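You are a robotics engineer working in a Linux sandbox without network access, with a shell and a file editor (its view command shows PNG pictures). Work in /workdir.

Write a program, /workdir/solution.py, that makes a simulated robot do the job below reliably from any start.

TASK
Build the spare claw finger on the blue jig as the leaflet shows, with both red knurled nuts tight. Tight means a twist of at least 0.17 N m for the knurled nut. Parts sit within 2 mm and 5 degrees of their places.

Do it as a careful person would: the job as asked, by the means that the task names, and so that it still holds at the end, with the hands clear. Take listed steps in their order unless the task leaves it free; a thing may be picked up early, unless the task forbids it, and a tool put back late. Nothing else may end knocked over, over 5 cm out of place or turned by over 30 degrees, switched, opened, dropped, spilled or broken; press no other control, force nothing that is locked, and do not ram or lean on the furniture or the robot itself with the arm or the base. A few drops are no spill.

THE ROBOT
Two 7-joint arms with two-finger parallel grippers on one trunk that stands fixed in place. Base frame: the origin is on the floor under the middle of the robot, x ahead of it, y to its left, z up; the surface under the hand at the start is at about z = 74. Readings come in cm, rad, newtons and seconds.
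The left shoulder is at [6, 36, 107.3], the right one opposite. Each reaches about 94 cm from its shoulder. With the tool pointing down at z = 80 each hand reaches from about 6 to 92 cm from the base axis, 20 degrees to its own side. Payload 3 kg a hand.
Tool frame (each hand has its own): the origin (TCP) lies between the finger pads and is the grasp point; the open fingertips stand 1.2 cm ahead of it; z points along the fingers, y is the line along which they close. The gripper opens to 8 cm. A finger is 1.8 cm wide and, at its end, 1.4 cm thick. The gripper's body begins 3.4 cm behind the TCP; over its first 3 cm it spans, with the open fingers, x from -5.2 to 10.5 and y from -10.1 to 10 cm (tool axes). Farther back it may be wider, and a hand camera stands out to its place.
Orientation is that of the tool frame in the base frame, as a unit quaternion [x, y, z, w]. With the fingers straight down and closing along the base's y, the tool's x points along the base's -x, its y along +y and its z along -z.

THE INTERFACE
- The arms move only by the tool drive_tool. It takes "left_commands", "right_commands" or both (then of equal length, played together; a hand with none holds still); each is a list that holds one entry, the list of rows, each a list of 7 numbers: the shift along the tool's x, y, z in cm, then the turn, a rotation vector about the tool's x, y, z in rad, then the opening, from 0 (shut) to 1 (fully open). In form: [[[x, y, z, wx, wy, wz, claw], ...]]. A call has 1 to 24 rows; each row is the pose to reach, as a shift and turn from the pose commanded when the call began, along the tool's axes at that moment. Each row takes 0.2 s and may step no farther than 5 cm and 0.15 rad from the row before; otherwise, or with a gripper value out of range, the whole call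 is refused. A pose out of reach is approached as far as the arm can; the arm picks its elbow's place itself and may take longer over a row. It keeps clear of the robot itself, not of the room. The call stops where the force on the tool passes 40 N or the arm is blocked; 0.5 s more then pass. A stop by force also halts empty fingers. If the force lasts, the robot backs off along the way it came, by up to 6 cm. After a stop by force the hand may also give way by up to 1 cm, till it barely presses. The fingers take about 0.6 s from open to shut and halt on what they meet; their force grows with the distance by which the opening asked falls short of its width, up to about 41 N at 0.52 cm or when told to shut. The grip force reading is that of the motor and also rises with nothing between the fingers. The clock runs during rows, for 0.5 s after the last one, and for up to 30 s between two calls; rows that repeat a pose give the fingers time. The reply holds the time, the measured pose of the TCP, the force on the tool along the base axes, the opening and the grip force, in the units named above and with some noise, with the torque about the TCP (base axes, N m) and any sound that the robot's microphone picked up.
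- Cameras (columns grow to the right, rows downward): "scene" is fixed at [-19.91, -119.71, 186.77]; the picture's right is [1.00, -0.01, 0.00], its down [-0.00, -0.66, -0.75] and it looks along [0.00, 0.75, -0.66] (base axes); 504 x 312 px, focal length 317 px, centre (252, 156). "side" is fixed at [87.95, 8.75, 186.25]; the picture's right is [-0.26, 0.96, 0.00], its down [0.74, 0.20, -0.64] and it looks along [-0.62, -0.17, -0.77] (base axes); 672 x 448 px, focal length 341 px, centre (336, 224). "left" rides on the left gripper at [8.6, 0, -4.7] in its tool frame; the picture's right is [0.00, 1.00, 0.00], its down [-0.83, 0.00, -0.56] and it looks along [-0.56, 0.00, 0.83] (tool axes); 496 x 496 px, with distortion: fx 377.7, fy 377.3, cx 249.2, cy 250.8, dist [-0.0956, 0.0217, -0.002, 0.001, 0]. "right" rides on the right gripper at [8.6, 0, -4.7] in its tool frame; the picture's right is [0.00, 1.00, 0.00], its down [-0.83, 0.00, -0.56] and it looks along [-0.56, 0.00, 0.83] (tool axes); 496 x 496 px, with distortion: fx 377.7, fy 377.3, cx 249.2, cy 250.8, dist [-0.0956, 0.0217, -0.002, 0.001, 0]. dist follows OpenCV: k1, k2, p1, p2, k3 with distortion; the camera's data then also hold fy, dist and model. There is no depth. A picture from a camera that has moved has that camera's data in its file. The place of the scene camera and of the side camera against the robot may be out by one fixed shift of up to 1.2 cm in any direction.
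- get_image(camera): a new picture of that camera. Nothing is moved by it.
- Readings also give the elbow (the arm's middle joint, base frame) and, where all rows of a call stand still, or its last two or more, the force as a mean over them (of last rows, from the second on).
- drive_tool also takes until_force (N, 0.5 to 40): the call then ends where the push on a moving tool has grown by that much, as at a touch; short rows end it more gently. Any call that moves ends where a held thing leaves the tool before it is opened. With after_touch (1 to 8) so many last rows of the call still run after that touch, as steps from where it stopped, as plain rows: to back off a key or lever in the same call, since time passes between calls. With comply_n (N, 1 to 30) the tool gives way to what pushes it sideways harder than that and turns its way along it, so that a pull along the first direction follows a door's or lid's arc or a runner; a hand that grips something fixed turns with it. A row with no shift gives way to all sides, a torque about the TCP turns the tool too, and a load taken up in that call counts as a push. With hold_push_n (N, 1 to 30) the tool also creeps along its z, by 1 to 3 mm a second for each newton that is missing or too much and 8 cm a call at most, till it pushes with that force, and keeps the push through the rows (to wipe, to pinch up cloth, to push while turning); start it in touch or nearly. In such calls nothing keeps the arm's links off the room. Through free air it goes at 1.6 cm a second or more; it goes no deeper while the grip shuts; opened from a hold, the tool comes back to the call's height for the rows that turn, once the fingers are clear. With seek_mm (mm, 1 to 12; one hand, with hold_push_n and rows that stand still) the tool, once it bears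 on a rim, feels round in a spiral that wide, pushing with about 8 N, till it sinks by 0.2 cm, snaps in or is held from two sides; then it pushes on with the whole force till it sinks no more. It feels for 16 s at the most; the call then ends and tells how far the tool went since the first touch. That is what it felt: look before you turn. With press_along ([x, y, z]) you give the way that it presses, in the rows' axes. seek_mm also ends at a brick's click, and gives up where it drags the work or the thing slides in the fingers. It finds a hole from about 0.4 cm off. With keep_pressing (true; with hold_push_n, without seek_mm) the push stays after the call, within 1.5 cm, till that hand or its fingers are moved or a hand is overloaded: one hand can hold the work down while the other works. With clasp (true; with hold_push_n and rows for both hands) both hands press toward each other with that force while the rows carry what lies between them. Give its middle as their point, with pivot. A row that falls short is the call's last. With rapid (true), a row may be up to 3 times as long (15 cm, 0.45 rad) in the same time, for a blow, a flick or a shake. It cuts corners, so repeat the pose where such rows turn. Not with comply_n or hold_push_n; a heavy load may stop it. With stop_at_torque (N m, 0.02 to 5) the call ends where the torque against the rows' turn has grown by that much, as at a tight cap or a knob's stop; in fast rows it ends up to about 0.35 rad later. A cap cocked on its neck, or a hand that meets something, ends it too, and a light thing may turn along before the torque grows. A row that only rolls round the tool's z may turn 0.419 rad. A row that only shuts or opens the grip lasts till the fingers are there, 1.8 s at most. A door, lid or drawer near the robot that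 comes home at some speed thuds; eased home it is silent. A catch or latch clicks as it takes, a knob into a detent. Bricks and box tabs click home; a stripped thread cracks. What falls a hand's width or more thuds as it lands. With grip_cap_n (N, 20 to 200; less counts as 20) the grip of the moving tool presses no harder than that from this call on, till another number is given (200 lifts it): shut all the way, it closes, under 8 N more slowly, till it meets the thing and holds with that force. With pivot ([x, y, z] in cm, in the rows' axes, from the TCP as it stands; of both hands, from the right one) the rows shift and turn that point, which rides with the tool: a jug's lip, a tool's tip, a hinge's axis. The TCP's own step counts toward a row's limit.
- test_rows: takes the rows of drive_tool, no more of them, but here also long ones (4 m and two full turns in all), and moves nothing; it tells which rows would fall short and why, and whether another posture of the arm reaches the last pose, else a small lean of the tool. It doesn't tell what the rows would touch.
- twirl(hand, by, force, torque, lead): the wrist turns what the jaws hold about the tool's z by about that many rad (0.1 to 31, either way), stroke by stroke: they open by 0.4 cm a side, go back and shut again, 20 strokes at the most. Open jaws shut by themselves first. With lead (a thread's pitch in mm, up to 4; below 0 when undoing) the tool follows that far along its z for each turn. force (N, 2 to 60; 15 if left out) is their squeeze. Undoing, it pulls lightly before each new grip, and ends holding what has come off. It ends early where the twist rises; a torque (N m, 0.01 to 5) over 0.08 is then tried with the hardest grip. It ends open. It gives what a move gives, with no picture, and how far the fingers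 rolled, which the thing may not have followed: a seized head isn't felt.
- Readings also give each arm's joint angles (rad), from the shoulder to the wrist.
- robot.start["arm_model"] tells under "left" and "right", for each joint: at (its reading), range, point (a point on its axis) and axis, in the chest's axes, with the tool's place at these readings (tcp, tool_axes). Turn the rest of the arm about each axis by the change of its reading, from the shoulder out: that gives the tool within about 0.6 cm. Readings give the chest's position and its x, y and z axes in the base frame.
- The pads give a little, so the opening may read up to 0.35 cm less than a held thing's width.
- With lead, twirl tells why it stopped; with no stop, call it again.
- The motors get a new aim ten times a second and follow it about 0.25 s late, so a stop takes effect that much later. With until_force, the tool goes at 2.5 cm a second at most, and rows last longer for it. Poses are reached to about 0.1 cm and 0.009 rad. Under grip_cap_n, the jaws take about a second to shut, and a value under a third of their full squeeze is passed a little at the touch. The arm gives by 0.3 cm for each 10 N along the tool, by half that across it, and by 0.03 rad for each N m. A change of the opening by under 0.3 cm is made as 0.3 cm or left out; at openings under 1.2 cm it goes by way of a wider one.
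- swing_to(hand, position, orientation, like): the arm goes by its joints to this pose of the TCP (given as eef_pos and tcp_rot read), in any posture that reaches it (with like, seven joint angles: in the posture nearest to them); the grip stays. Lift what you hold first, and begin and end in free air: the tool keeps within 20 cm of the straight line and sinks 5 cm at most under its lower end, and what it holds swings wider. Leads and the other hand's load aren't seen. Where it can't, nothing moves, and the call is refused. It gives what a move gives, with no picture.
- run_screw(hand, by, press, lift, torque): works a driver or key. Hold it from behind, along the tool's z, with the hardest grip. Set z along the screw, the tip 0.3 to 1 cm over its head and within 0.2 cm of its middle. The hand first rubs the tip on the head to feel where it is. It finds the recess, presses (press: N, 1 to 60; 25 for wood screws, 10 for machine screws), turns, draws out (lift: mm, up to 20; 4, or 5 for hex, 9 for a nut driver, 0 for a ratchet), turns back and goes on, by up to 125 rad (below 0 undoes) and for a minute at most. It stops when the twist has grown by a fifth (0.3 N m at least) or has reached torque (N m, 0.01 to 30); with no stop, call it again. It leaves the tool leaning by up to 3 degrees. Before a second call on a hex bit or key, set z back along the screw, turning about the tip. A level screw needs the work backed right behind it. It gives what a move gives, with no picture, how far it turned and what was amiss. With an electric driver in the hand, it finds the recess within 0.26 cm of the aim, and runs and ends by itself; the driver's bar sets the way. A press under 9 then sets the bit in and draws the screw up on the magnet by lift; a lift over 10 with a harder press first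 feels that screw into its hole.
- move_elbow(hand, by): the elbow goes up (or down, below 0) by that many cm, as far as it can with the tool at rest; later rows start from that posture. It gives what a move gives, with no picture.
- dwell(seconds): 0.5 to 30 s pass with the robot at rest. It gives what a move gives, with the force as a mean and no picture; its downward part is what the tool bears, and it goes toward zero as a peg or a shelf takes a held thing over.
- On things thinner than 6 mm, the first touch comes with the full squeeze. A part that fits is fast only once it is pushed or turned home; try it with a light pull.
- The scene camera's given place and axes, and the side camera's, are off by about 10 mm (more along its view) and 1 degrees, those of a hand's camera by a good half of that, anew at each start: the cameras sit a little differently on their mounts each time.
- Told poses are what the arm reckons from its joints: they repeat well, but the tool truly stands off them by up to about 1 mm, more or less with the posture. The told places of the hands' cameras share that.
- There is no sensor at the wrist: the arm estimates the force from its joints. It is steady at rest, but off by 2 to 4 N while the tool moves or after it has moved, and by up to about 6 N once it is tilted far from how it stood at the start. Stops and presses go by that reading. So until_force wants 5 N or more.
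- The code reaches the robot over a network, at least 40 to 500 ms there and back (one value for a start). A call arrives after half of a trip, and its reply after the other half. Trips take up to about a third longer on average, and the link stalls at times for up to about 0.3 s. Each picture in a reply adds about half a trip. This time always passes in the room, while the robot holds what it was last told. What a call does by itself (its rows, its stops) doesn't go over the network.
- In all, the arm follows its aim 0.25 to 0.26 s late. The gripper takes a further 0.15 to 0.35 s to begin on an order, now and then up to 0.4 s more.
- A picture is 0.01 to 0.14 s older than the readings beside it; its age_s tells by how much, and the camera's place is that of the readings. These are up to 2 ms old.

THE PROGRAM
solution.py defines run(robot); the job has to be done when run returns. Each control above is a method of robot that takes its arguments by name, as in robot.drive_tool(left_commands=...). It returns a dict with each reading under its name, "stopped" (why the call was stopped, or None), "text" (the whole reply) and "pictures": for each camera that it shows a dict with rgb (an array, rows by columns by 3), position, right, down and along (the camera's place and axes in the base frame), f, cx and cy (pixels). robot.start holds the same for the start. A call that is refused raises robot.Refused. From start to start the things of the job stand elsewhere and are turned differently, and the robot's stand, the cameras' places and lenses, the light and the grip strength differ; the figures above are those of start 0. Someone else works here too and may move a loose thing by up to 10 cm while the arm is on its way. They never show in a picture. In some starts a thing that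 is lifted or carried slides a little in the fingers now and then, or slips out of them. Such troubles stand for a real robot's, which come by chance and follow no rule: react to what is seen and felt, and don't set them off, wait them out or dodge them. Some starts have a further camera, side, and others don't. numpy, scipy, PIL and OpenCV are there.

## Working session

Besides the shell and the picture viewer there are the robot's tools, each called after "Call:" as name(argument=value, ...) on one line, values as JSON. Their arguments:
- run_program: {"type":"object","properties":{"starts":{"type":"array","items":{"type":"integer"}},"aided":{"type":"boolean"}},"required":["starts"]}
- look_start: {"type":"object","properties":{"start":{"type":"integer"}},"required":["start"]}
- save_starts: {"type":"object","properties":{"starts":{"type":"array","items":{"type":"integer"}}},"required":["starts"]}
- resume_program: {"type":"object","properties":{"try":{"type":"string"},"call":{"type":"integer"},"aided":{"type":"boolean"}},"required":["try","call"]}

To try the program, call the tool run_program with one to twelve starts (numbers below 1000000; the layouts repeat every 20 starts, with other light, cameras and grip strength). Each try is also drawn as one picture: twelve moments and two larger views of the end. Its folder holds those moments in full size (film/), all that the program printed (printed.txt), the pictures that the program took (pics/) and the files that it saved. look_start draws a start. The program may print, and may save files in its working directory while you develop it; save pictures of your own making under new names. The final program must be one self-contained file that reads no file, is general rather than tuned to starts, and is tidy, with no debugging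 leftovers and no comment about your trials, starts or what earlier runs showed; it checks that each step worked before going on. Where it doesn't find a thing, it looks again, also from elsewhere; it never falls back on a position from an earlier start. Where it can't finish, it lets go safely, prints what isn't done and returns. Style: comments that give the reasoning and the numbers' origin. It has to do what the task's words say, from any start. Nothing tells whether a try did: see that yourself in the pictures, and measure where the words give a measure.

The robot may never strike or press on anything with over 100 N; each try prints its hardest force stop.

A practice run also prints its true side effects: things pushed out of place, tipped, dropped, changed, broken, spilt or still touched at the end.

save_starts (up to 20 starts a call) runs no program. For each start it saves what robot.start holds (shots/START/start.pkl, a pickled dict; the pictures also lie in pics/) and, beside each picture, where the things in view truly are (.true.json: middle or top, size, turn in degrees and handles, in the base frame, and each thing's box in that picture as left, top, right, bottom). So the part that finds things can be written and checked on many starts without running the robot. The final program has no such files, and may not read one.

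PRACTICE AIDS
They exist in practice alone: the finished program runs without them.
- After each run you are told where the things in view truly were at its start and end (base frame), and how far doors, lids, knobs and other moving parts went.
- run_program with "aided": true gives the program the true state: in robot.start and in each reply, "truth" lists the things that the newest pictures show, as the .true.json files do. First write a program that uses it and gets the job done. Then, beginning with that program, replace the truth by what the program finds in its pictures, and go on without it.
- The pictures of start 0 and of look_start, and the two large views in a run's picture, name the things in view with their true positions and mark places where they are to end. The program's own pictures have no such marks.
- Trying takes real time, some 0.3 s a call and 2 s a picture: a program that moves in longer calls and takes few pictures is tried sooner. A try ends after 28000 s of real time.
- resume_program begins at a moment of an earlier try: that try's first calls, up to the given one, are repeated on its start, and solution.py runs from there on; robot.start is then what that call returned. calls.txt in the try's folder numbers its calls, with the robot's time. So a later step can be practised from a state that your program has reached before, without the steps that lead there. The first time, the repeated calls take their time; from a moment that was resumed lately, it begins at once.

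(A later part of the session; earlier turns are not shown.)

```bash
cd /workdir; sed -n 84,190p runs/037_start102/log.txt | cut -c1-200
```

```text
 397.5 swing: right [ 0.12 -0.42  0.11  2.76  0.06  0.8  -1.39] (np.float64(0.03636428604156859), np.float64(0.0031605174787041976)) 
 402.3 inspect: roller 0.86 [ 0.02 -0.    1.33] [0.   0.   0.25] [ 0.  0. -0.] | TRUE [ 0.17 -0.01  0.14] y122 t4
 407.8 put down: [   0. -180.] [ 0.03 -0.01 -0.13] 
 410.2 == call 286 done 5 [] [ 0.5  0.4  0.   2.4 -0.1  0.3 -2.5] [ 0.1 -0.4  0.1  2.8  0.1  0.8 -1.4]
 426.4 locate: roller 0.89 [46.74 10.18 75.35] z[-0. -0.  1.] x-0 | TRUE [-0.04 -0.08 -0.05] y123 t0
 426.4 grip: build it in 3.50 [46.74 10.18 75.95] z[ 0.  0. -1.] x4 
 429.1 last look: 0.86 [ 0.   -0.03 -0.  ] 
 434.4 at grip: 0.04 [-0.04  0.01  0.01] 
 439.0 inspect: roller 0.83 [ 0.02 -0.    0.61] [-0.19  0.   -0.13] [0.   8.14 0.  ] | TRUE [-0.18  0.03 -0.07] y119 t0
 439.0 jig: [ 0.07 -0.05] -0.15 False 
 444.2 touch: [0.   0.04 0.26] 
 451.1 touch: [0.03 0.02 0.24] 
 452.1 inspect: roller 0.93 [-0.17  0.    0.48] [-0. -0. -0.] [-0.  0. -0.] | TRUE [ 0.01 -0.01  0.02] y119 t8
 452.1 jig: [-0.06  0.03] -0.02 False 
 458.2 touch: [ 0.05 -0.01  0.24] 
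 465.1 touch: [0.02 0.01 0.26] 
 466.1 inspect: roller 0.92 [-0.17  0.    0.48] [-0. -0. -0.] [ 0. -0.  0.] | TRUE [ 0.04  0.02 -0.01] y119 t8
 466.1 jig: [-0.05  0.03] 0.02 False 
 472.6 touch: [0.04 0.02 0.25] 
 479.2 touch: [-0.01  0.02  0.23] 
 479.2 Setback: the roller does not go in
 479.2 == call 333 done 5 [] [-0.1 -0.3 -0.3  2.7 -0.1  0.8 -1.9] [ 0.   1.   0.7  1.6 -0.6  0.9 -2.1]
 483.4 inspect: roller 0.92 [-0.17 -0.    0.48] [ 0. -0.  0.] [ 0.  0. -0.] | TRUE [0.01 0.09 0.02] y119 t8
 488.3 put down: [  0. 180.] [0.   0.03 0.13] 
 500.8 locate: roller 0.90 [46.52 10.14 75.35] z[-0.  0.  1.] x-0 | TRUE [-0.02 -0.04 -0.05] y120 t0
 500.8 grip: build it in 3.50 [46.52 10.14 75.95] z[ 0. -0. -1.] x5 
 510.0 last look: 0.87 [-0.01 -0.01 -0.  ] 
 515.4 at grip: 0.05 [-0.03  0.04  0.  ] 
 520.0 inspect: roller 0.85 [0.02 0.   0.63] [-0.2  -0.   -0.15] [-0.    7.75 -0.  ] | TRUE [-0.19 -0.   -0.1 ] y115 t0
 520.0 jig: [ 0.05 -0.04] -0.03 False 
 525.3 touch: [ 0.03 -0.02  0.33] 
 532.3 touch: [-0.    0.03  0.23] 
 533.4 inspect: roller 0.93 [-0.18 -0.    0.48] [-0.  0. -0.] [ 0.  0. -0.] | TRUE [0.11 0.02 0.05] y115 t8
 533.4 jig: [-0.05  0.03] 0.03 False 
 539.3 touch: [ 0.04 -0.02  0.24] 
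 546.2 touch: [ 0.05 -0.    0.23] 
 547.3 inspect: roller 0.92 [-0.18 -0.    0.48] [-0. -0. -0.] [ 0.  0. -0.] | TRUE [ 0.07 -0.01  0.03] y115 t8
 547.3 jig: [-0.03  0.02] 0.02 False 
 552.8 touch: [0.   0.02 0.24] 
 559.4 touch: [0.04 0.01 0.23] 
 559.4 Setback: the roller does not go in
 559.4 == call 386 done 5 [] [-0.1 -0.3 -0.3  2.7 -0.1  0.8 -1.9] [ 0.1  0.9  0.7  1.6 -0.6  0.9 -2.1]
 569.9 inspect: roller 0.92 [-0.18 -0.    0.48] [-0. -0. -0.] [-0.  0. -0.] | TRUE [-0.    0.02  0.04] y115 t8
 574.7 put down: [  0. 180.] [ 0.07 -0.01  0.13] 
 587.5 locate: roller 0.90 [46.58 10.1  75.35] z[-0.  0.  1.] x0 | TRUE [-0.08 -0.1  -0.05] y115 t0
 587.5 grip: build it in 3.50 [46.58 10.1  75.95] z[ 0. -0. -1.] x-2 
 595.9 last look: 0.87 [ 0.  0. -0.] 
 601.2 at grip: 0.06 [-0.04 -0.04 -0.03] 
 606.0 inspect: roller 0.86 [ 0.04 -0.    0.57] [-0.15  0.   -0.13] [-0.    9.76  0.  ] | TRUE [-0.1   0.04 -0.11] y117 t0
 606.0 jig: [-0.01 -0.01] -0.03 False 
 611.4 touch: [ 0.   -0.02  0.3 ] 
 618.2 touch: [-0.01  0.02  0.3 ] 
 619.4 inspect: roller 0.94 [-0.11  0.    0.44] [-0. -0. -0.] [-0.  0. -0.] | TRUE [-0.01  0.03  0.05] y117 t10
 619.4 jig: [-0.03  0.03] -0.03 False 
 623.9 touch: [0.02 0.01 0.31] 
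 630.6 touch: [-0.03 -0.04  0.31] 
 631.7 inspect: roller 0.94 [-0.11  0.    0.44] [ 0. -0. -0.] [-0.  0.  0.] | TRUE [0.02 0.05 0.09] y117 t10
 631.7 jig: [-0.02  0.01] -0.01 False 
 636.1 touch: [ 0.01 -0.04  0.31] 
 643.0 touch: [0.04 0.02 0.31] 
 643.0 Setback: the roller does not go in
 643.0 == call 438 done 5 [] [-0.1 -0.3 -0.3  2.7 -0.1  0.8 -1.9] [ 0.1  1.   0.7  1.6 -0.6  0.9 -2.2]
 653.4 inspect: roller 0.93 [-0.11  0.    0.44] [-0. -0. -0.] [-0.  0. -0.] | TRUE [0.03 0.07 0.09] y117 t9
 658.5 put down: [  0. 180.] [ 0.03 -0.02  0.17] 
 670.8 locate: roller 0.87 [46.9   9.94 75.31] z[ 0.42 -0.06  0.91] x4 | TRUE [-0.   -0.04 -0.01] y115 t25
 670.8 grip: build it in 3.50 [47.15  9.9  75.86] z[-0.42  0.06 -0.91] x171 
 675.1 last look: 0.89 [-0.01 -0.01 -0.01] 
 679.3 at grip: 0.09 [-0.09 -0.    0.01] 
 689.8 inspect: roller 0.85 [-0.03 -0.    0.62] [-0.13 -0.   -0.1 ] [0.  9.4 0. ] | TRUE [ 0.01  0.01 -0.12] y-54 t0
 689.8 jig: [-0.02 -0.01] -0.04 False 
 695.1 touch: [0.   0.01 0.25] 
 701.9 touch: [-0.01  0.03  0.24] 
 702.9 inspect: roller 0.94 [-0.16 -0.    0.52] [-0. -0.  0.] [-0. -0. -0.] | TRUE [0.09 0.05 0.02] y-55 t9
 702.9 jig: [0.03 0.01] 0.00 False 
 707.9 touch: [0.13 0.02 0.38] 
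 714.9 touch: [-0.04  0.    0.28] 
 715.9 inspect: roller 0.94 [-0.16 -0.    0.52] [-0. -0. -0.] [-0. -0.  0.] | TRUE [ 0.15  0.05 -0.01] y-55 t9
 715.9 jig: [0.03 0.  ] -0.03 False 
 722.0 touch: [-0.01  0.    0.26] 
 728.9 touch: [0.06 0.02 0.28] 
 728.9 Setback: the roller does not go in
 728.9 == call 492 done 5 [] [-0.1 -0.3 -0.3  2.7 -0.1  0.8 -1.9] [ 0.1  1.   0.7  1.6 -0.6  0.9 -2.2]
 739.4 inspect: roller 0.93 [-0.16 -0.    0.52] [ 0. -0. -0.] [ 0.  0. -0.] | TRUE [ 0.09  0.03 -0.  ] y-55 t9
 744.4 put down: [  0. 180.] [0.   0.05 0.14] 
 756.2 locate: roller 0.88 [47.09 10.24 75.3 ] z[0.41 0.02 0.91] x5 | TRUE [ 0.01 -0.04  0.  ] y-57 t24
 756.2 grip: build it in 3.50 [47.26 10.25 75.87] z[-0.24 -0.01 -0.97] x3 
 764.3 last look: 0.78 [ 0.   -0.02 -0.01] 
 768.8 at grip: 0.07 [ 0.03  0.01 -0.07] 
 773.6 inspect: roller 0.74 [-0.06 -0.    0.54] [-0.24 -0.   -0.05] [ 0.    9.01 -0.  ] | TRUE [-0.15  0.09 -0.07] y-59 t2
 773.6 jig: [ 0.03 -0.  ] 0.02 False 
 779.7 touch: [0.03 0.01 0.16] 
 786.7 touch: [0.01 0.07 0.17] 
 787.8 inspect: roller 0.85 [-0.3  -0.    0.48] [-0.  0. -0.] [-0.  0. -0.] | TRUE [ 0.05  0.01 -0.05] y-59 t9
 787.8 jig: [-0.01  0.01] 0.03 False 
 793.9 touch: [-0.   -0.    0.15] 
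 797.0 == call 539 done 5 [5] [-0.1 -0.3 -0.3  2.7 -0.1  0.8 -1.9] [ 0.1  0.8  0.7  1.8 -0.7  0.8 -2.1]
 803.5 jig: [-0.06 -0.01] 0.15 False 
 803.5 sits: roller 0.68 [-0.11  0.02 -0.01] 2.44 | TRUE [-0.   -0.1   0.01] y-59 t0
 803.5 == call 546 done 6 [] [-0.1 -0.3 -0.3  2.7 -0.1  0.8 -1.9] [ 0.2  0.7  0.4  1.8 -0.4  0.7 -0.8]
 815.5 locate: bushing 0.88 [ 59.45 -16.09  76.45] z[ 0. -0.  1.] x0 | TRUE [-0.05 -0.11  0.05] y-76 t0
 815.5 grip: build it in 2.90 [ 59.45 -16.09  77.05] z[-0.  0. -1.] x-3 
 819.5 last look: 0.80 [-0.01 -0.03  0.  ] 
 825.7 at grip: 0.04 [-0.01  0.03  0.03] 
 832.5 inspect: bushing 0.82 [0.01 0.   0.61] [ 0.    0.   -0.12] [-0.  0.  0.] | TRUE [-0.11  0.02 -0.1 ] y-75 t0
 832.5 jig: [0.03 0.  ] 0.01 False 
 839.2 touch: [ 0.04 -0.04  0.12] 
 842.5 == call 573 done 6 [6] [-0.1 -0.3 -0.3  2.7 -0.1  0.8 -1.9] [ 0.5  1.1  0.6  1.2 -0.6  1.1 -2. ]
```

```bash
cd /workdir; sed -n 1,520p src/i_job.py
```

```text
# ---------------------------------------------------------------------------
# The job
# ---------------------------------------------------------------------------
# The leaflet's steps: each part with its place over the jig's frame (a plate: its upper face).
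STEPS = ([("bolt", (*socket, 4.0)) for socket in SOCKETS] + [("plate", (0, 0, 2.8))]
         + [("spacer", (*socket, 3.8)) for socket in SOCKETS]
         + [("roller", (*ROLLER_POST, 3.8)), ("bushing", (*BUSHING_POST, 3.8)), ("plate", (0, 0, 5.2))]
         + [("nut", (*socket, 5.95)) for socket in SOCKETS])
BOLT_TIP = 6.0
SQUEEZE = 32  # N; under a cap the jaws close gently
SEATED = 0.15  # sockets are 0.4 deep, 0.1 of it chamfer, and pins 0.35 long: what has missed its hole stops higher
NUT_TRAVEL = 0.63  # from its first touch on the tip to the plate
STROKE = 4.5  # of the wrist, which has 5.7 rad
TIGHT, AIM = 0.17, 0.25  # N m: the twist asked for, and with a reserve for the noise of the reading
SLIP = 0.008  # N m for each newton of squeeze: the twist at which the pads slip on the knurl
PATIENCE = 40  # rounds without a further step done
RAILS_TOP = TABLE + 2.1
PLATE_GRIP = np.array([1.26, -0.6, -0.05])  # on the plate's bar, near its centre of mass
# Where the small parts lie, where the plates, and where the table is free, from the jig.
PARTS_AREA, PLATES_AREA, FREE_AREA = np.array([(-2.0, -26, 0), (-3, 27, 0), (-12, 0, 0)])


class Job:
    def __init__(self, robot):
        self.robot = robot
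        self.left, self.right = Arm(robot, "left"), Arm(robot, "right")
        self.jig = self.board = None
        self.clutter = Clutter()
        self.loose, self.plates = [], []  # where parts were seen last
        self.stale = True  # whether the loose parts have to be searched for anew
        self.failures = 0  # how many rounds in a row have ended in a setback
        self.decoys = []  # finds that a close look did not bear out
        self.bad_grips = []  # tool poses at which a grip has failed
        self.rests = []  # where plates lay on their rails
        self.unsure = set()  # steps whose part is in its place, but has yet to be seen there
        self.done, self.tight = set(), set()  # finished steps; those whose nut has withstood the twist
        self.pulls = Counter()  # how often a step's nut has been pulled at
        self.dice = np.random.default_rng(0)
        self.doubt = False  # whether something may have happened to what is built

    # -- what is where ------------------------------------------------------
    def seat(self, step, arm=None):
        """The pose that a step's part is to have, as that arm reckons it."""
        return placed(self.jig, STEPS[step][1]) + (arm.bias if arm else 0), self.jig[1]

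    def built(self):
        return [(STEPS[step][0], self.seat(step)) for step in sorted(self.done | self.unsure)]

    def scene(self, without=None, small_parts=True):
        """The heights of all that is known, but for one loose part."""
        if self.jig is None:
            return None
        scene = Scene(self.jig, self.board, self.clutter.heights)
        for part in self.built() + self.loose + [("plate", pose) for pose in self.plates]:
            kind, pose = part
            if kind == "plate":
                scene.add(placed(pose, lifted(PLATE, 0)), convex=False)
            elif small_parts and part is not without:
                for hull in part_hulls(kind):
                    scene.add(placed(pose, hull))
        return scene

    def ground(self):
        """The heights of what a loose part may rest on."""
        return self.scene(small_parts=False)

    def park(self, arm):
        middle = self.jig[0][1] if self.jig else 0
        goal = np.array([42, middle + arm.sign * 40, TABLE + 24]), upright_tool(-arm.sign * np.pi / 2)
        route = arm.off(goal)[0] > 3 and arm.route(goal, self.scene())
        if route:
            arm.go(*route)
        elif route is None:
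            # Without a straight way the arm has to swing there.
            arm.follow([arm.aloft(arm.pose, SWING_HEIGHT)])
        if arm.pose[0][2] > CRUISE + 6 and (route is None or abs(arm.joints - NEUTRAL).max() > 1):
            arm.swing(goal)
        if arm.off(goal)[0] > 3:
            raise Setback(f"the {arm.side} hand cannot get away")

    def use(self, arm):
        """Get the other arm out of this one's way."""
        self.park(self.left if arm is self.right else self.right)
        return arm

    def views_from(self, arm, poses):
        """A picture from each of the poses that the arm can get to."""
        views, scene = [], self.scene()
        arm.opening = 8.0
        for pose in poses:
            route = arm.route(pose, scene)
            if route:
                arm.go(*route)
                views.append(arm.look())
        return views

    def revealing(self, views):
        """The pictures, made ready for finding loose parts, which may have fallen on the jig."""
        for view in views:
            reveal_metal(view, self.jig, self.built())
        return views

    def find_the_jig(self):
        arm = self.use(self.left)
        for y in (5, 30, -15):
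            for view in self.views_from(arm, [viewpoint((58, y, TABLE), 0, 42, -0.15)]):
                jig = find_jig(view, np.array([58, y, TABLE]), 30, np.radians(np.arange(0, 360, 3)))
                if jig:
                    self.jig = jig
                    self.clutter.note([view], jig)
                    return
        raise Setback("the jig is not to be seen")

    def calibrate(self, arm):
        """Measure the camera's mount and the jig from four sides, at different leans and distances."""
        self.use(arm)
        aims = ((0, 0, 25, (0, 0)), (50, 0, 22, (0, 0)), (-70, 0.35, 24, (0, 3)), (-130, 0, 22, (0, -3)))
        views = self.views_from(arm, [viewpoint(self.jig[0] + (*aside, 1), arm.sign * np.radians(yaw), distance, pitch)
                                      for yaw, pitch, distance, aside in aims])
        found = calibrate(views, self.jig)
        if found is None:
            raise Setback("the jig's edges could not be measured")
        arm.mount, jig = found
        if arm is self.right:
            self.left.bias = self.jig[0] - jig[0]
        self.jig, arm.bias = jig, np.zeros(3)
        for view in views:
            view.pose = nudged(view.told, arm.mount)
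        self.clutter.note(views, jig)

    def follow_jig(self, arm, views):
        """The jig lies loose, so a push may slide it. A shift within the error of measuring counts by a third."""
        before = self.jig[0] + arm.bias, self.jig[1]
        now = track_jig(views, before, covered=len(self.done) > 1)
        if now is None:
            return
        step = np.r_[local(before, now[0]), turn_vector(before[1].T @ now[1])]
        slid = np.linalg.norm(placed(now, lifted(SOCKETS, 0)) - placed(before, lifted(SOCKETS, 0)), axis=1).max() > 0.13
        trace_log("jig", step[:2], np.degrees(step[5]), slid)
        self.jig = nudged(self.jig, step * (1 if slid else 0.3))

    def lost(self, why):
        """The setback that a part is not where it was thought to be."""
        self.stale, self.plates = True, []
        return Setback(why)

    def slack(self):
        """By how much a part may match its outline worse than usual: it may lie where it shows badly."""
        return np.clip(0.05 * (self.failures - 1), 0, 0.15)

    def survey(self, kind):
        """Look for all small parts that are still to be built in: round their board first, then further.

        After a setback it looks from other sides.
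        """
        arm, self.loose = self.use(self.right), []
        posts = [("post", (placed(self.jig, (*post, 1.8)), None)) for post, _ in POSTS]
        wanted = Counter(name for name, _ in STEPS if name != "plate") - Counter(name for name, _ in self.built())
        aims = [(np.radians(yaw + (0, 28, -25)[self.failures % 3]), distance, pitch)
                for yaw, distance, pitch in ((110, 31, -0.1), (50, 34, 0.45), (0, 32, 0.1), (-55, 32, 0.1))]
        for area in (PARTS_AREA, (-7, -3, 0), PARTS_AREA + (-8, -10, 0), PARTS_AREA + (6, -6, 0), (-5, 18, 0)):
            middle = self.jig[0] + area
            views = self.revealing(self.views_from(arm, [viewpoint(middle, *aim) for aim in aims]))
            if len(views) < 2:
                continue
            if area is PARTS_AREA:
                self.clutter.note(views, self.jig)
                self.board = find_board(views, middle) or self.board
            found = find_parts(views, wanted, middle, 22, self.ground(),
                               self.built() + self.loose + self.decoys + posts, self.slack())
            self.loose, wanted = self.loose + found, wanted - Counter(name for name, _ in found)
            trace_log("survey", *(f"{name} {pose[0]}" for name, pose in found), dict(wanted), views=views)
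            if not wanted:
                break
        if not any(name == kind for name, _ in self.loose):
            self.decoys = []
            raise Setback(f"no {kind} is to be seen")
        self.stale = False

    def close_views(self, centre, count=3):
        """Pictures of a spot from about 17 cm, slanting by 45 degrees and from different sides."""
        arm, scene = self.right, self.scene()
        arm.opening = 8.0

        def spot(yaw):
            axes = arm.leaning(centre) @ upright_tool(yaw)
            return arm.aloft((centre + 3.3 * axes[:, 0], axes))

        def allowed(pose):
            return arm.allows(pose) and scene.room(placed(pose, arm.points()), 0.6) > 0.3

        now = arm.angles(arm.pose)[5]
        fans = [np.radians(last - 80 * np.arange(count)) for last in range(180, 20, -30)]
        fan = max(fans, key=lambda yaws: sum(allowed(spot(yaw)) for yaw in yaws))
        nearest_first = fan if abs(fan[0] - now) < abs(fan[-1] - now) else fan[::-1]
        views = self.views_from(arm, filter(allowed, map(spot, nearest_first)))
        if not views:
            raise self.lost("the hand cannot get near enough to look")
        return views

    def locate(self, kind):
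        """A loose part of this kind as it lies now, with its close views."""
        self.use(self.right)
        if self.stale or not any(name == kind for name, _ in self.loose):
            self.survey(kind)
        # What lies on or before the jig comes first; else what stands highest, as it would be in the way.
        part = max((part for part in self.loose if part[0] == kind),
                   key=lambda part: part[1][0][2] + 10 * (abs(part[1][0][1] - self.jig[0][1]) < 10))
        self.decoys.append(part)
        views = self.revealing(self.close_views(part[1][0]))
        self.loose = [other for other in self.loose if other is not part]
        if self.board:
            share, board = fit_board(views, self.board, (5, 2))
            self.board = board if share > 0.35 else self.board
        score, pose = refine_part(kind, views, part[1][0], self.ground())
        trace_log("locate", kind, score, pose, views=views)
        if score < ENOUGH[kind] - self.slack():
            raise self.lost(f"the {kind} is not where it was seen")
        self.decoys.pop()
        self.loose.append((kind, pose))
        return self.loose[-1], views

    def seen_in_place(self, step, arm):
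        """The pose of a step's part by two close pictures, or None if it is not at or over its place."""
        kind = STEPS[step][0]
        if kind == "plate":
            views = self.views_from(arm, [viewpoint(self.seat(step)[0], arm.sign * np.radians(yaw), 21)
                                          for yaw in (-90, -20)])
        else:
            views = self.close_views(self.seat(step)[0], 2)
        self.follow_jig(arm, views)
        seat = self.seat(step, arm)
        if kind == "plate":
            score, pose = fit_plate(views, seat, reaches=(16, 8, 4, 2))
        else:
            patches = [Patch(view, kind, seat[0], 2.6, None, 40) for view in views]
            score, pose = fit_outline(patches, seat, [0.1, 0.1, 0.2, 0.05, 0.05, 0.01], [0.2, 0.1, 0.05, 0, 0, 0])
        trace_log("sits", kind, score, pose[0] - seat[0], np.degrees(np.arccos(min(1, pose[1][2, 2]))), views=views, seat=seat)
        return pose if score > 0.42 else None

    # -- taking and holding -------------------------------------------------
    def close_on(self, arm, kind, pose, width):
        """Shut the fingers on a part that has this pose and is this wide between them."""
        opening = arm.opening
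        arm.set_fingers(0, grip_cap_n=SQUEEZE)
        arm.held_width, arm.refusals = width, 0
        if not arm.holds():
            width = arm.width
            arm.set_fingers(opening)
            raise self.lost(f"the fingers shut to {width:.2f} cm, which is not the {kind}'s width")
        arm.kind, arm.held = kind, (local(arm.pose, pose[0]), arm.pose[1].T @ pose[1])
        if kind != "plate":
            # The pads have pushed the part to their middle and squared it.
            axis = arm.held[1][:, 2]
            square = turn(np.cross(axis, unit(axis * ((0, 1, 0) if abs(axis[1]) > 0.7 else (1, 0, 1)))))
            arm.held = arm.held[0] * (1, 0, 1), square @ arm.held[1]

    def check_hold(self, arm):
        if not arm.holds():
            raise self.lost(f"the {arm.kind} has slipped in the {arm.side} hand")

    def drag(self, arm, kind, pose, scene):
        """Draw a part 4 cm toward the open under the shut fingertips, which grip better than the table does."""
        corners, stages = placed(pose, corners_of(kind)), np.linspace(0, 4, 9)[:, None, None]
        # It presses on the plate's bar; on a small part's highest spot, or else near that.
        depth = corners[:, 2].max() - corners[:, 2]
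        tops = (placed(pose, PLATE_GRIP + lattice([0], [0, 2.5, -2.5], [0])) if kind == "plate"
                else [corners[depth < 0.1].mean(0), *self.dice.permutation(corners[depth < 0.5])[:10]])
        arm.set_fingers(0)

        def crowding(way):
            """With a share of chance in it, so that a second try differs from the first."""
            end = tops[0] + 4 * way
            return (scene.at(end, 1.5) + scene.at(end, 3.5)
                    + 0.1 * np.linalg.norm(end - self.jig[0] - FREE_AREA) + self.dice.uniform(0, 0.4))

        sunk, points = min(0, scene.room(corners, -0.2)), arm.points()
        ways = [way for way in lifted(CIRCLE, 0) if scene.room(corners + stages * way, -0.2).min() > sunk - 0.25]
        ways.sort(key=crowding)
        for top, way, yaw in product(tops, ways, self.dice.permutation(ANGLES)):
            axes = arm.leaning(top) @ upright_tool(yaw)
            tool = backed((top, axes), 1.2)
            route = (arm.allows(tool) and scene.room(placed(tool, points) + stages * way, 0.2).min() > 0.05
                     and arm.route(raised(tool, 1.5), scene, (tool[0] + 4 * way, axes)))
            if route:
                arm.go(*route)
                arm.feel(raised(tool, -0.4), 0.1)
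                trace_log("drag", kind, top - pose[0], way, np.degrees(yaw), arm.pose[0] - tool[0])
                # Aiming 0.15 below the touch gives a push of about 5 N; a much greater one means that it is jammed.
                pressing = raised(arm.pose, -0.15)
                arm.follow([pressing, (pressing[0] + 4 * way, axes)], 0.25, until_force=3 * TOUCH)
                break
        raise self.lost(f"the fingers cannot get round the {kind}")

    def pick(self, part, views):
        """Take a loose part with the right hand. Returns what is to be done with it."""
        arm, (kind, pose) = self.right, part
        scene, ground = self.scene(), self.ground()

        def untried(grip):
            """No grip within 4 mm and 18 degrees of this one has failed."""
            return not any(np.linalg.norm(grip.tool[0] - at) < 0.4 and np.sum(grip.tool[1] * axes) > 2.9
                           for at, axes in self.bad_grips)

        for _, grip in zip(range(25), filter(untried, grips(arm, kind, pose, self.scene(without=part)))):
            arm.opening = grip.opening
            route = arm.route(backed(grip.tool, 3.5), scene, grip.tool)
            if route:
                break
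        else:
            self.bad_grips = []
            return self.drag(arm, kind, pose, self.scene(without=part))
        trace_log("grip", grip.then, grip.opening, grip.tool)
        arm.go(*route)
        # A last look shows whether the part is still there, and is the most exact one.
        patches = [Patch(view, kind, pose[0], 2.6, ground, 40) for view in views + self.revealing([arm.look()])]
        rise, swing = (1e-3, 1e-4) if pose[1][2, 2] > 0.999 else (0.2, 0.1)
        _, now = fit_outline(patches, pose, [0.2, 0.2, rise, swing, swing, 0.2], [0] * 4)
        trace_log("last look", agreement(patches[-1:], now), now[0] - pose[0])
        if agreement(patches[-1:], now) < 0.7 * ENOUGH[kind] - self.slack():
            raise self.lost(f"the {kind} has been moved")
        self.bad_grips.append(grip.tool)
        tool = grip.tool[0] + (now[0] - pose[0]) * (1, 1, 0), grip.tool[1]
        arm.settle(backed(tool, 3.0))
        short = arm.feel(tool, 0.25)
        if short > 0.35:
            raise self.lost(f"the fingers met something {short:.1f} cm before the {kind}")
        if np.linalg.norm((arm.pose[0] - tool[0])[:2]) > 0.1:
            arm.settle((np.r_[tool[0][:2], arm.pose[0][2]], tool[1]))
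        trace_log("at grip", short, arm.pose[0] - tool[0])
        if grip.top @ now[1][:, 2] < 0:
            now = now[0], now[1] @ DOWN
        self.close_on(arm, kind, now, grip.width)
        self.bad_grips, self.loose = [], [other for other in self.loose if other is not part]
        arm.go(raised(arm.pose, 1.5), stride=0.5)
        return grip.then

    def inspect(self, arm):
        """See whether the held part has slid or swung in the fingers.

        One picture tells little about the distance from the camera. So the pose
        known at the grip is given up only for a clearly better fit.
        """
        self.check_hold(arm)
        view = arm.look()
        pose = placed(view.tool, arm.held[0]), view.tool[1] @ arm.held[1]
        if arm.kind == "plate":
            score, now = fit_plate([view], pose, (0.2, 0.4, 0.1, 0.03, 0.01, 0.02), (30, 15, 8, 4, 2))
        elif arm.kind == "bolt":
            ways = np.array([view.tool[1][:, 1], pose[1][:, 2], UP])
            shifts = lattice(np.linspace(-0.15, 0.15, 13), np.linspace(-0.9, 0.9, 61), 0) @ ways
            score, now = fit_bolt_edges([view], pose, shifts)
            slide = local(pose, now[0])[2] - 0.05  # its rounded edges make it look that much shorter
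            now = pose[0] + pose[1][:, 2] * slide * (abs(slide) > 0.13), now[1]
            trace_log("slide", slide)
        else:
            patches, blurs = [Patch(view, arm.kind, pose[0], 2.9, None, 60)], [0.15, 0.08, 0.04, 0, 0, 0]
            fits = [fit_outline(patches, pose, spread, blurs, view.tool[1]) for spread in (
                [1e-5] * 6, [1e-5, 1e-5, 0.2, 1e-5, 1e-5, 1e-5], [0.05, 1e-5, 0.2, 1e-5, 0.1, 1e-5])]
            fits = [(score - 0.03 * freedom, fitted) for freedom, (score, fitted) in enumerate(fits)]
            score, now = max(fits, key=lambda fit: fit[0])
        held = local(view.tool, now[0]), view.tool[1].T @ now[1]
        trace_log("inspect", arm.kind, score, arm.held[0], held[0] - arm.held[0], np.degrees(turn_vector(held[1] @ arm.held[1].T)), view=view, held=arm.held)
        if score > 0.4:
            arm.held = held
        return view

    def put_down(self, arm):
        """Set the held part on a free spot before the jig: upright if the hand can lean that far, else flat."""
        kind, scene = arm.kind, self.scene()
        scene.add(placed(self.jig, lifted(box(-25, 15, 13, 45), 2.6)))  # the plates' board
        spots = self.jig[0] + FREE_AREA + lattice([0, -3], [-2, 2, -6, 5], [0])
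        spot = min(spots, key=lambda spot: [round(float(scene.at(spot, margin)), 1) for margin in (3.5, 5.5)])

        def lowered(yaw, lean):
            tool = tool_for(arm.held, spot, yaw, lean)
            return raised(tool, TABLE - placed(tool, arm.points())[:, 2].min())

        def sound(tool):
            """The fingers have room to open, and the part is at most 3 mm over the table."""
            return (scene.room(placed(raised(tool, 0.2), hand_points(arm.width + 1.2, arm.width)), 0.35) > 0.1
                    and placed(tool, placed(arm.held, corners_of(kind)))[:, 2].min() < TABLE + 0.3)

        leans = [*np.radians(np.arange(0, MAY_LEAN[kind] + 1, 5)), np.pi / 2, abs(pitch_of(arm.held))]
        for lean, yaw in product(leans, -arm.sign * np.radians([180, 135, 90, 45, 0])):
            tool = lowered(yaw, lean)
            route = sound(tool) and arm.route(arm.aloft(tool), scene, tool)
            if route:
                arm.go(*route)
                self.inspect(arm)
                tool = lowered(yaw, lean)
                break
        else:
            tool = lowered(-arm.sign * np.pi / 2, abs(pitch_of(arm.held)))
            arm.travel(arm.aloft(tool), scene)
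        arm.go(raised(tool, 1.0), stride=2)
        arm.feel(raised(tool, -0.5), 0.1)
        trace_log("put down", np.degrees([lean, yaw]), arm.pose[0] - tool[0])
        self.loose.append((kind, (placed(arm.pose, arm.held[0]), arm.pose[1] @ arm.held[1])))
        arm.let_go(1.2)
        arm.go(backed(arm.pose, 3), stride=1)

    def hand_over(self):
        """Pass the part to the left hand, which takes it by its top."""
        giver, taker, kind, scene = self.right, self.left, self.right.kind, self.scene()
        # Both hands lean alike. On a nut the fingers cross, since its knurl has room for no two pads in line.
        lean = max(pitch_of(giver.held) % (2 * np.pi), np.pi / 2) / 2
        offering = np.array([44, self.jig[0][1] - 4, TABLE]), turn([lean, 0, 0]) @ upright_tool(np.pi / 2)
        giver.travel(giver.aloft(offering, CRUISE + 1), scene)
        self.inspect(giver)
        centre = placed(giver.pose, giver.held[0]) + taker.bias
        top = giver.pose[1] @ giver.held[1][:, 2]
        axes = turn([np.arctan2(-top[1], top[2]), 0, 0]) @ upright_tool(0 if kind == "nut" else -np.pi / 2)
        # The taker's fingertips stay 3 mm from the giver's pads.
        reach = 0.95 if kind == "nut" else 1.2 + 0.9 + 0.3 + giver.held[0][0]
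        taking = centre - axes[:, 2] * reach, axes
        taker.opening = WIDTH[kind] + 1.6
        taker.travel(backed(taking, 8), scene)
        taker.go(backed(taking, 2.5), stride=1.5)
        taker.settle(backed(taking, 2.5))
        short = taker.feel(taking, 0.2)
        trace_log("hand over", short, reach, np.degrees(lean), top)
        try:
            if short > 0.4:
                raise Setback("the hands met while passing")
            self.close_on(taker, kind, (centre, giver.pose[1] @ giver.held[1]), WIDTH[kind])
        except Setback:
            taker.go(backed(taker.pose, 8), stride=2)
            raise
        giver.let_go(1.6)
        giver.go(backed(giver.pose, 7), stride=1.5)
        self.park(giver)

    # -- building in --------------------------------------------------------
    def lower(self, arm, tool, free, search, twist):
        """Bring the held part down to the pose `tool`; it may meet something from `free` above that on.

        Where it stops too high, it is rubbed round in a spiral of radius `search`, twisting to and fro.
        Aiming 0.25 below the touch gives a push of about 8 N, as the arm gives 0.3 cm for 10 N.
        """
        def touch():
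            arm.feel(raised(tool, -0.35))
            self.check_hold(arm)
            trace_log("touch", arm.pose[0] - tool[0])
            return arm.pose[0][2] - tool[0][2]

        # A spacer that has missed its bolt stops 3 cm too high, so it has a wider margin.
        seated = 1.0 if arm.kind == "spacer" else SEATED
        arm.go(raised(tool, free + 0.6), stride=1.5)
        arm.settle(raised(tool, free + 0.4))
        high = touch()
        for _ in range(3):
            if high < seated:
                break
            spiral = [(tool[0] + (radius * np.cos(0.9 * row), radius * np.sin(0.9 * row), high - 0.25),
                       yawed(twist * np.sin(row * np.pi / 9)) @ tool[1])
                      for row, radius in enumerate(np.linspace(0.03, search, 19))]
            arm.drive(arm.steps(spiral + [raised(tool, high - by) for by in (0.3, 0.35, 0.35, 0, 0)]))
            high, before = touch(), high
            # A clear drop shows that it has gone in, even if it has slid a little in the fingers.
            if high > before - 0.15 or high < 2 * SEATED:
                return high < seated or high < before - 0.15
        return high < seated

    def insert(self, step):
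        """Put the part in the right hand in its place."""
        arm, scene, (kind, place) = self.right, self.scene(), STEPS[step]

        def tool_at(yaw):
            seat = self.seat(step)[0] + UP * (NUT_TRAVEL - 0.05) * (kind == "nut")
            tool = tool_for(arm.held, seat, yaw)
            if kind == "bolt":
                # The corners of the socket's hexagon lie along the jig's x.
                corner = self.jig[1].T @ tool[1] @ arm.held[1][:, 0]
                tool = tool_for(arm.held, seat, yaw - wrapped(np.arctan2(corner[1], corner[0]), np.pi / 3))
            return tool

        # With the camera on the far side, the jig and the plain table are behind the part in the picture.
        # A nut starts with the wrist wound up for its first turn.
        yaws = np.radians([180, 150, 120, 90, 0, 30, -30, 60])
        for yaw in [arm.middle_yaw(self.seat(step)[0]) + STROKE / 2] if kind == "nut" else yaws:
            tool = tool_at(yaw)
            clear = scene.room(placed(tool, hand_points(arm.width + 0.9, arm.width)), 0.2) > 0
            route = (clear or kind in ("spacer", "nut")) and arm.route(arm.aloft(tool), scene, tool)
            if route:
                break
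        else:
            raise Setback(f"the {kind} cannot be built in as it is held")
        for search in (0.13, 0.22, 0.3):
            arm.go(*route)
            if arm.cramped():
                # In such a posture the arm is off its reckoning by up to 2 mm more.
                arm.go(arm.aloft(route[-1], SWING_HEIGHT))
                arm.swing(arm.pose)
                arm.go(route[-1])
            self.follow_jig(arm, [self.inspect(arm)])
            free = BOLT_TIP - place[2] + 1.0 if kind == "spacer" else 0.45
            if self.lower(arm, tool_at(yaw), free, search, 1.3 * search if kind == "bolt" else 0):
                break
            route = [arm.aloft(arm.pose)]
        else:
            raise Setback(f"the {kind} does not go in")
        self.unsure.add(step)
        if kind == "nut":
            # Lifting it from now on would lift the whole work. A first turn under a push starts the thread.
            arm.kind = None
            arm.roll(STROKE, hold_push_n=TOUCH)
            self.tighten(step, NUT_TRAVEL - PITCH * STROKE / (2 * np.pi))
        else:
            arm.let_go(0.9)
        arm.go(raised(arm.pose, 3.5), stride=0.7)

    def nut_grip(self, step, high):
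        """The tool pose for turning a nut that is so high over its seat: deep on the knurl."""
        seat = self.seat(step)[0]
        return seat + UP * (0.78 + max(0, high)), upright_tool(self.right.middle_yaw(seat) + 1)

    def tighten(self, step, high):
```

```bash
cd /workdir; ls runs/037_start102 | head -30; ls runs/037_start102 | wc -l; ls runs/037_start102/pics | head -5; ls runs/037_start102/pics | wc -l; cat dev/debug_tail.py; cat dev/tlog.py | head -60
```

```text
calls.txt
film
film.png
log.pkl
log.txt
pics
printed.txt
solution.py
state_0.pkl
state_120.pkl
state_126.pkl
state_170.pkl
state_177.pkl
state_19.pkl
state_206.pkl
state_213.pkl
state_241.pkl
state_248.pkl
state_286.pkl
state_31.pkl
state_333.pkl
state_386.pkl
state_438.pkl
state_492.pkl
state_5.pkl
state_539.pkl
state_546.pkl
state_573.pkl
state_580.pkl
state_616.pkl
38
000_left.json
000_left.png
000_right.json
000_right.png
000_scene.json
278


# ---- development only ----
import pickle, time, builtins, resource
np.set_printoptions(suppress=True, precision=2, linewidth=200)
RESUME = None
LIMIT = 1500
RECHECK = False
STRESS = 0
_S = dict(t=0, truth={}, log=[], calls=0, views=[], file=None, setbacks=0)
_N = {'hex bolt':'bolt','black spacer':'spacer','pivot bushing':'bushing','grip roller':'roller','knurled nut':'nut','finger plate':'plate'}
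def _w(*a):
    builtins.print(*a, file=_S['file'], flush=True)
def print(*a):
    _w(f"{_S['t']:6.1f}", *a)
    if a[0] != 'Setback:' or _S['setbacks'] < 0: builtins.print(f"{_S['t']:.0f}", *a)
    _S['setbacks'] += 1
def _f(a):
    if isinstance(a, tuple) and len(a) == 2 and np.shape(a[1]) == (3, 3):
        return f"{a[0]} z{a[1][:, 2]} x{np.degrees(np.arctan2(a[1][1,0],a[1][0,0])):.0f}"
    if isinstance(a, (float, np.floating)): return f"{a:.2f}"
    return str(a)[:400]
def trace_log(tag, *a, **k):
    if tag == 'roll' and a[0] < 0: return
    extra = ''
    if tag in ('locate', 'inspect', 'sits') and _S['truth']:
        T = [t for t in _S['truth'] if _N.get(t['name']) == a[0]]
        ref = a[2][0] if tag == 'locate' else k['seat'][0] if tag == 'sits' else placed(k['view'].tool, k['held'][0])
        if a[0] == 'plate': ref = placed(k['seat'], (-.5, .4, -.2)) if tag == 'sits' else placed(k['view'].tool, placed(k['held'], (-.5, .4, -.2)))
        if T:
            t = min(T, key=lambda t: np.linalg.norm(t['centre'] - ref))
            d = np.array(t['centre']) - ref
            extra = f"| TRUE {d @ k['view'].tool[1] if tag == 'inspect' else d} y{t['yaw']:.0f} t{t['tilt']}"
    _w(f"{_S['t']:6.1f} {tag}:", *map(_f, a), extra)
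    if k:
        k = {n: v.id if n == 'view' else [w.id for w in v] if n == 'views' else v for n, v in k.items()}
        _S['log'].append((tag, a, k, _S['t']))
def trace_round(job):
    if _S['t'] > LIMIT + _S.get('t0', 0): raise SystemExit
    _w(f"{_S['t']:6.1f} == call {_S['calls']} done {len(job.done)} {sorted(job.unsure)}", job.left.joints.round(1), job.right.joints.round(1))
    d = {k: v for k, v in job.__dict__.items() if k not in ('robot', 'left', 'right', 'clutter')}
    arms = [{k: v for k, v in a.__dict__.items() if k != 'robot'} for a in (job.left, job.right)]
    pickle.dump((d, arms, {k: v.astype(np.float16) if k == 'heights' and v is not None else v for k, v in job.clutter.__dict__.items()}, _S['calls']), open(f"state_{_S['calls']}.pkl", 'wb'))
_look = Arm.look
def _logged_look(self):
    v = _look(self); v.id = len(_S['views'])
    _S['views'].append(dict({k: x for k, x in v.__dict__.items() if k not in ('rgb', 'maps')}, call=_S['calls'], side=self.side, truth=_S['truth']))
    return v
Arm.look = _logged_look
_follow = Arm.follow
def _stress_follow(self, stops, stride=4.0, **options):
    if STRESS and self.kind and not options and stride == 4.0:
        rng = _S.setdefault('rng', np.random.default_rng(int(abs(self.joints.sum()) * 1e4)))
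        poses = self.path(stops, stride)
        if len(poses) > 6 and _S.get('drops', 0) < STRESS and rng.random() < 0.3:
            _S['drops'] = _S.get('drops', 0) + 1
            poses = poses[:int(len(poses) * rng.uniform(0.5, 1.0))]
            for first in range(0, len(poses), 24): self.drive(self.steps(poses[first:first + 24]))
            _w(f"{_S['t']:6.1f} STRESS drop", self.kind, self.side, self.pose[0])
            self.set_fingers(self.width + 0.8); self.set_fingers(0)
            return False
    return _follow(self, stops, stride, **options)
Arm.follow = _stress_follow
class _Spy:
    def __init__(s, r): s.r = r; s.start = r.start; s.Refused = r.Refused
    def __getattr__(s, n):
        def call(**k):
            _S['calls'] += 1
            try: r = getattr(s.r, n)(**k)
            except s.r.Refused as e: _w('   XX refused', n, str(e)[:200]); raise
            _S['t'] = r.get('t', _S['t'])
            if n == 'get_image': _S['truth'] = r.get('truth', [])
            if n == 'drive_tool' and (r['stopped'] and not any(x in k for x in ('until_force', 'stop_at_torque', 'seek_mm')) or 'out of reach' in r['text'] or 'left the tool' in r['text']):
                _w(f"{_S['t']:6.1f}    !!", [l[:160] for l in r['text'].split('\n') if not l.startswith(('left_', 'right_', 'chest', 't:')) and 'joints allow' not in l])
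            snd = [l for l in r['text'].split('\n') if 'sound' in l or 'microphone' in l or 'heard' in l]
            if snd: _w('   ~~', snd)
            if n == 'test_rows' and 'short' in r['text']: _w('   ??', r['text'][:130].replace('\n', ' '))
            return r
        return call
def run(robot):
    _S['file'] = open('log.txt', 'w')
    if RESUME:
        d, arms, cl, _S['calls'] = pickle.load(open(RESUME, 'rb'))
        robot.start = dict(robot.dwell(seconds=0.5), arm_model={'left': {'range': 0}, 'right': {'range': 0}}); _S['calls'] += 1; _S['t0'] = _S['t'] = robot.start['t']
    job = Job(_Spy(robot))
    if RESUME:
        job.__dict__.update(d); job.clutter.__dict__.update(cl); job.clutter.heights = job.clutter.heights.astype(np.float32)
        for a, x in zip((job.left, job.right), arms): a.__dict__.update(x); a.read(robot.start)
    try:
        job.run()
        if RECHECK and len(job.done) == 10:
            arm = job.right; arm.opening = 3.2
            arm.travel(raised(job.nut_grip(8, 0), 2.5), job.scene()); arm.feel(job.nut_grip(8, 0), 0.25)
            arm.set_fingers(3.2, grip_cap_n=200)
            builtins.print('recheck', arm.twirl(3, 0.17)); arm.go(raised(arm.pose, 3.5), stride=0.7); job.park(arm)
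    except SystemExit: builtins.print('cut at', sorted(job.done))
    finally:
        pickle.dump((_S['log'], _S['views']), open('log.pkl', 'wb')); _w('cpu', round(time.process_time()), 'MB', resource.getrusage(0).ru_maxrss // 1024)
import pickle, sys, glob, numpy as np, cv2
from sol import *
np.set_printoptions(suppress=True, precision=2, linewidth=200)
class Run:
    def __init__(s, run):
        s.dir = f'/workdir/runs/{run}'
        s.log, s.meta = pickle.load(open(f'{s.dir}/log.pkl', 'rb'))
        s.files = sorted(f for f in glob.glob(f'{s.dir}/pics/*.png') if not f.split('/')[-1].startswith('000'))
        s.files.sort(key=lambda f: int(f.split('/')[-1].split('_')[0]))
    def view(s, i):
        w = object.__new__(View); w.__dict__.update(s.meta[i]); w.maps = {}
        w.rgb = cv2.imread(s.files[i])[..., ::-1].astype(np.float32); return w
    def entries(s, tag, t0=0, t1=1e9):
        for g, a, k, t in s.log:
            if g == tag and t0 <= t <= t1:
                yield a, {n: s.view(v) if n == 'view' else [s.view(w) for w in v] if n == 'views' else v for n, v in k.items()}, t
    def job(s, call):
        d, arms, cl, _ = pickle.load(open(f'{s.dir}/state_{call}.pkl', 'rb'))
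        job = object.__new__(Job); job.__dict__.update(d); job.clutter = Clutter(); job.clutter.__dict__.update(cl)
        job.clutter.heights = job.clutter.heights.astype(np.float32)
        job.left, job.right = object.__new__(Arm), object.__new__(Arm)
        job.left.__dict__.update(arms[0]); job.right.__dict__.update(arms[1])
        return job
def draw(view, pts, col=(255,0,0), s=2, img=None):
    im = cv2.resize(view.rgb.astype(np.uint8), None, fx=s, fy=s, interpolation=cv2.INTER_CUBIC) if img is None else img
    for p in view.project(pts): cv2.circle(im, tuple(np.round((p+0.5)*s-0.5).astype(int)), 1, col, -1)
    return im
def save(name, im): cv2.imwrite(name, np.ascontiguousarray(im[..., ::-1]).astype(np.uint8))
```

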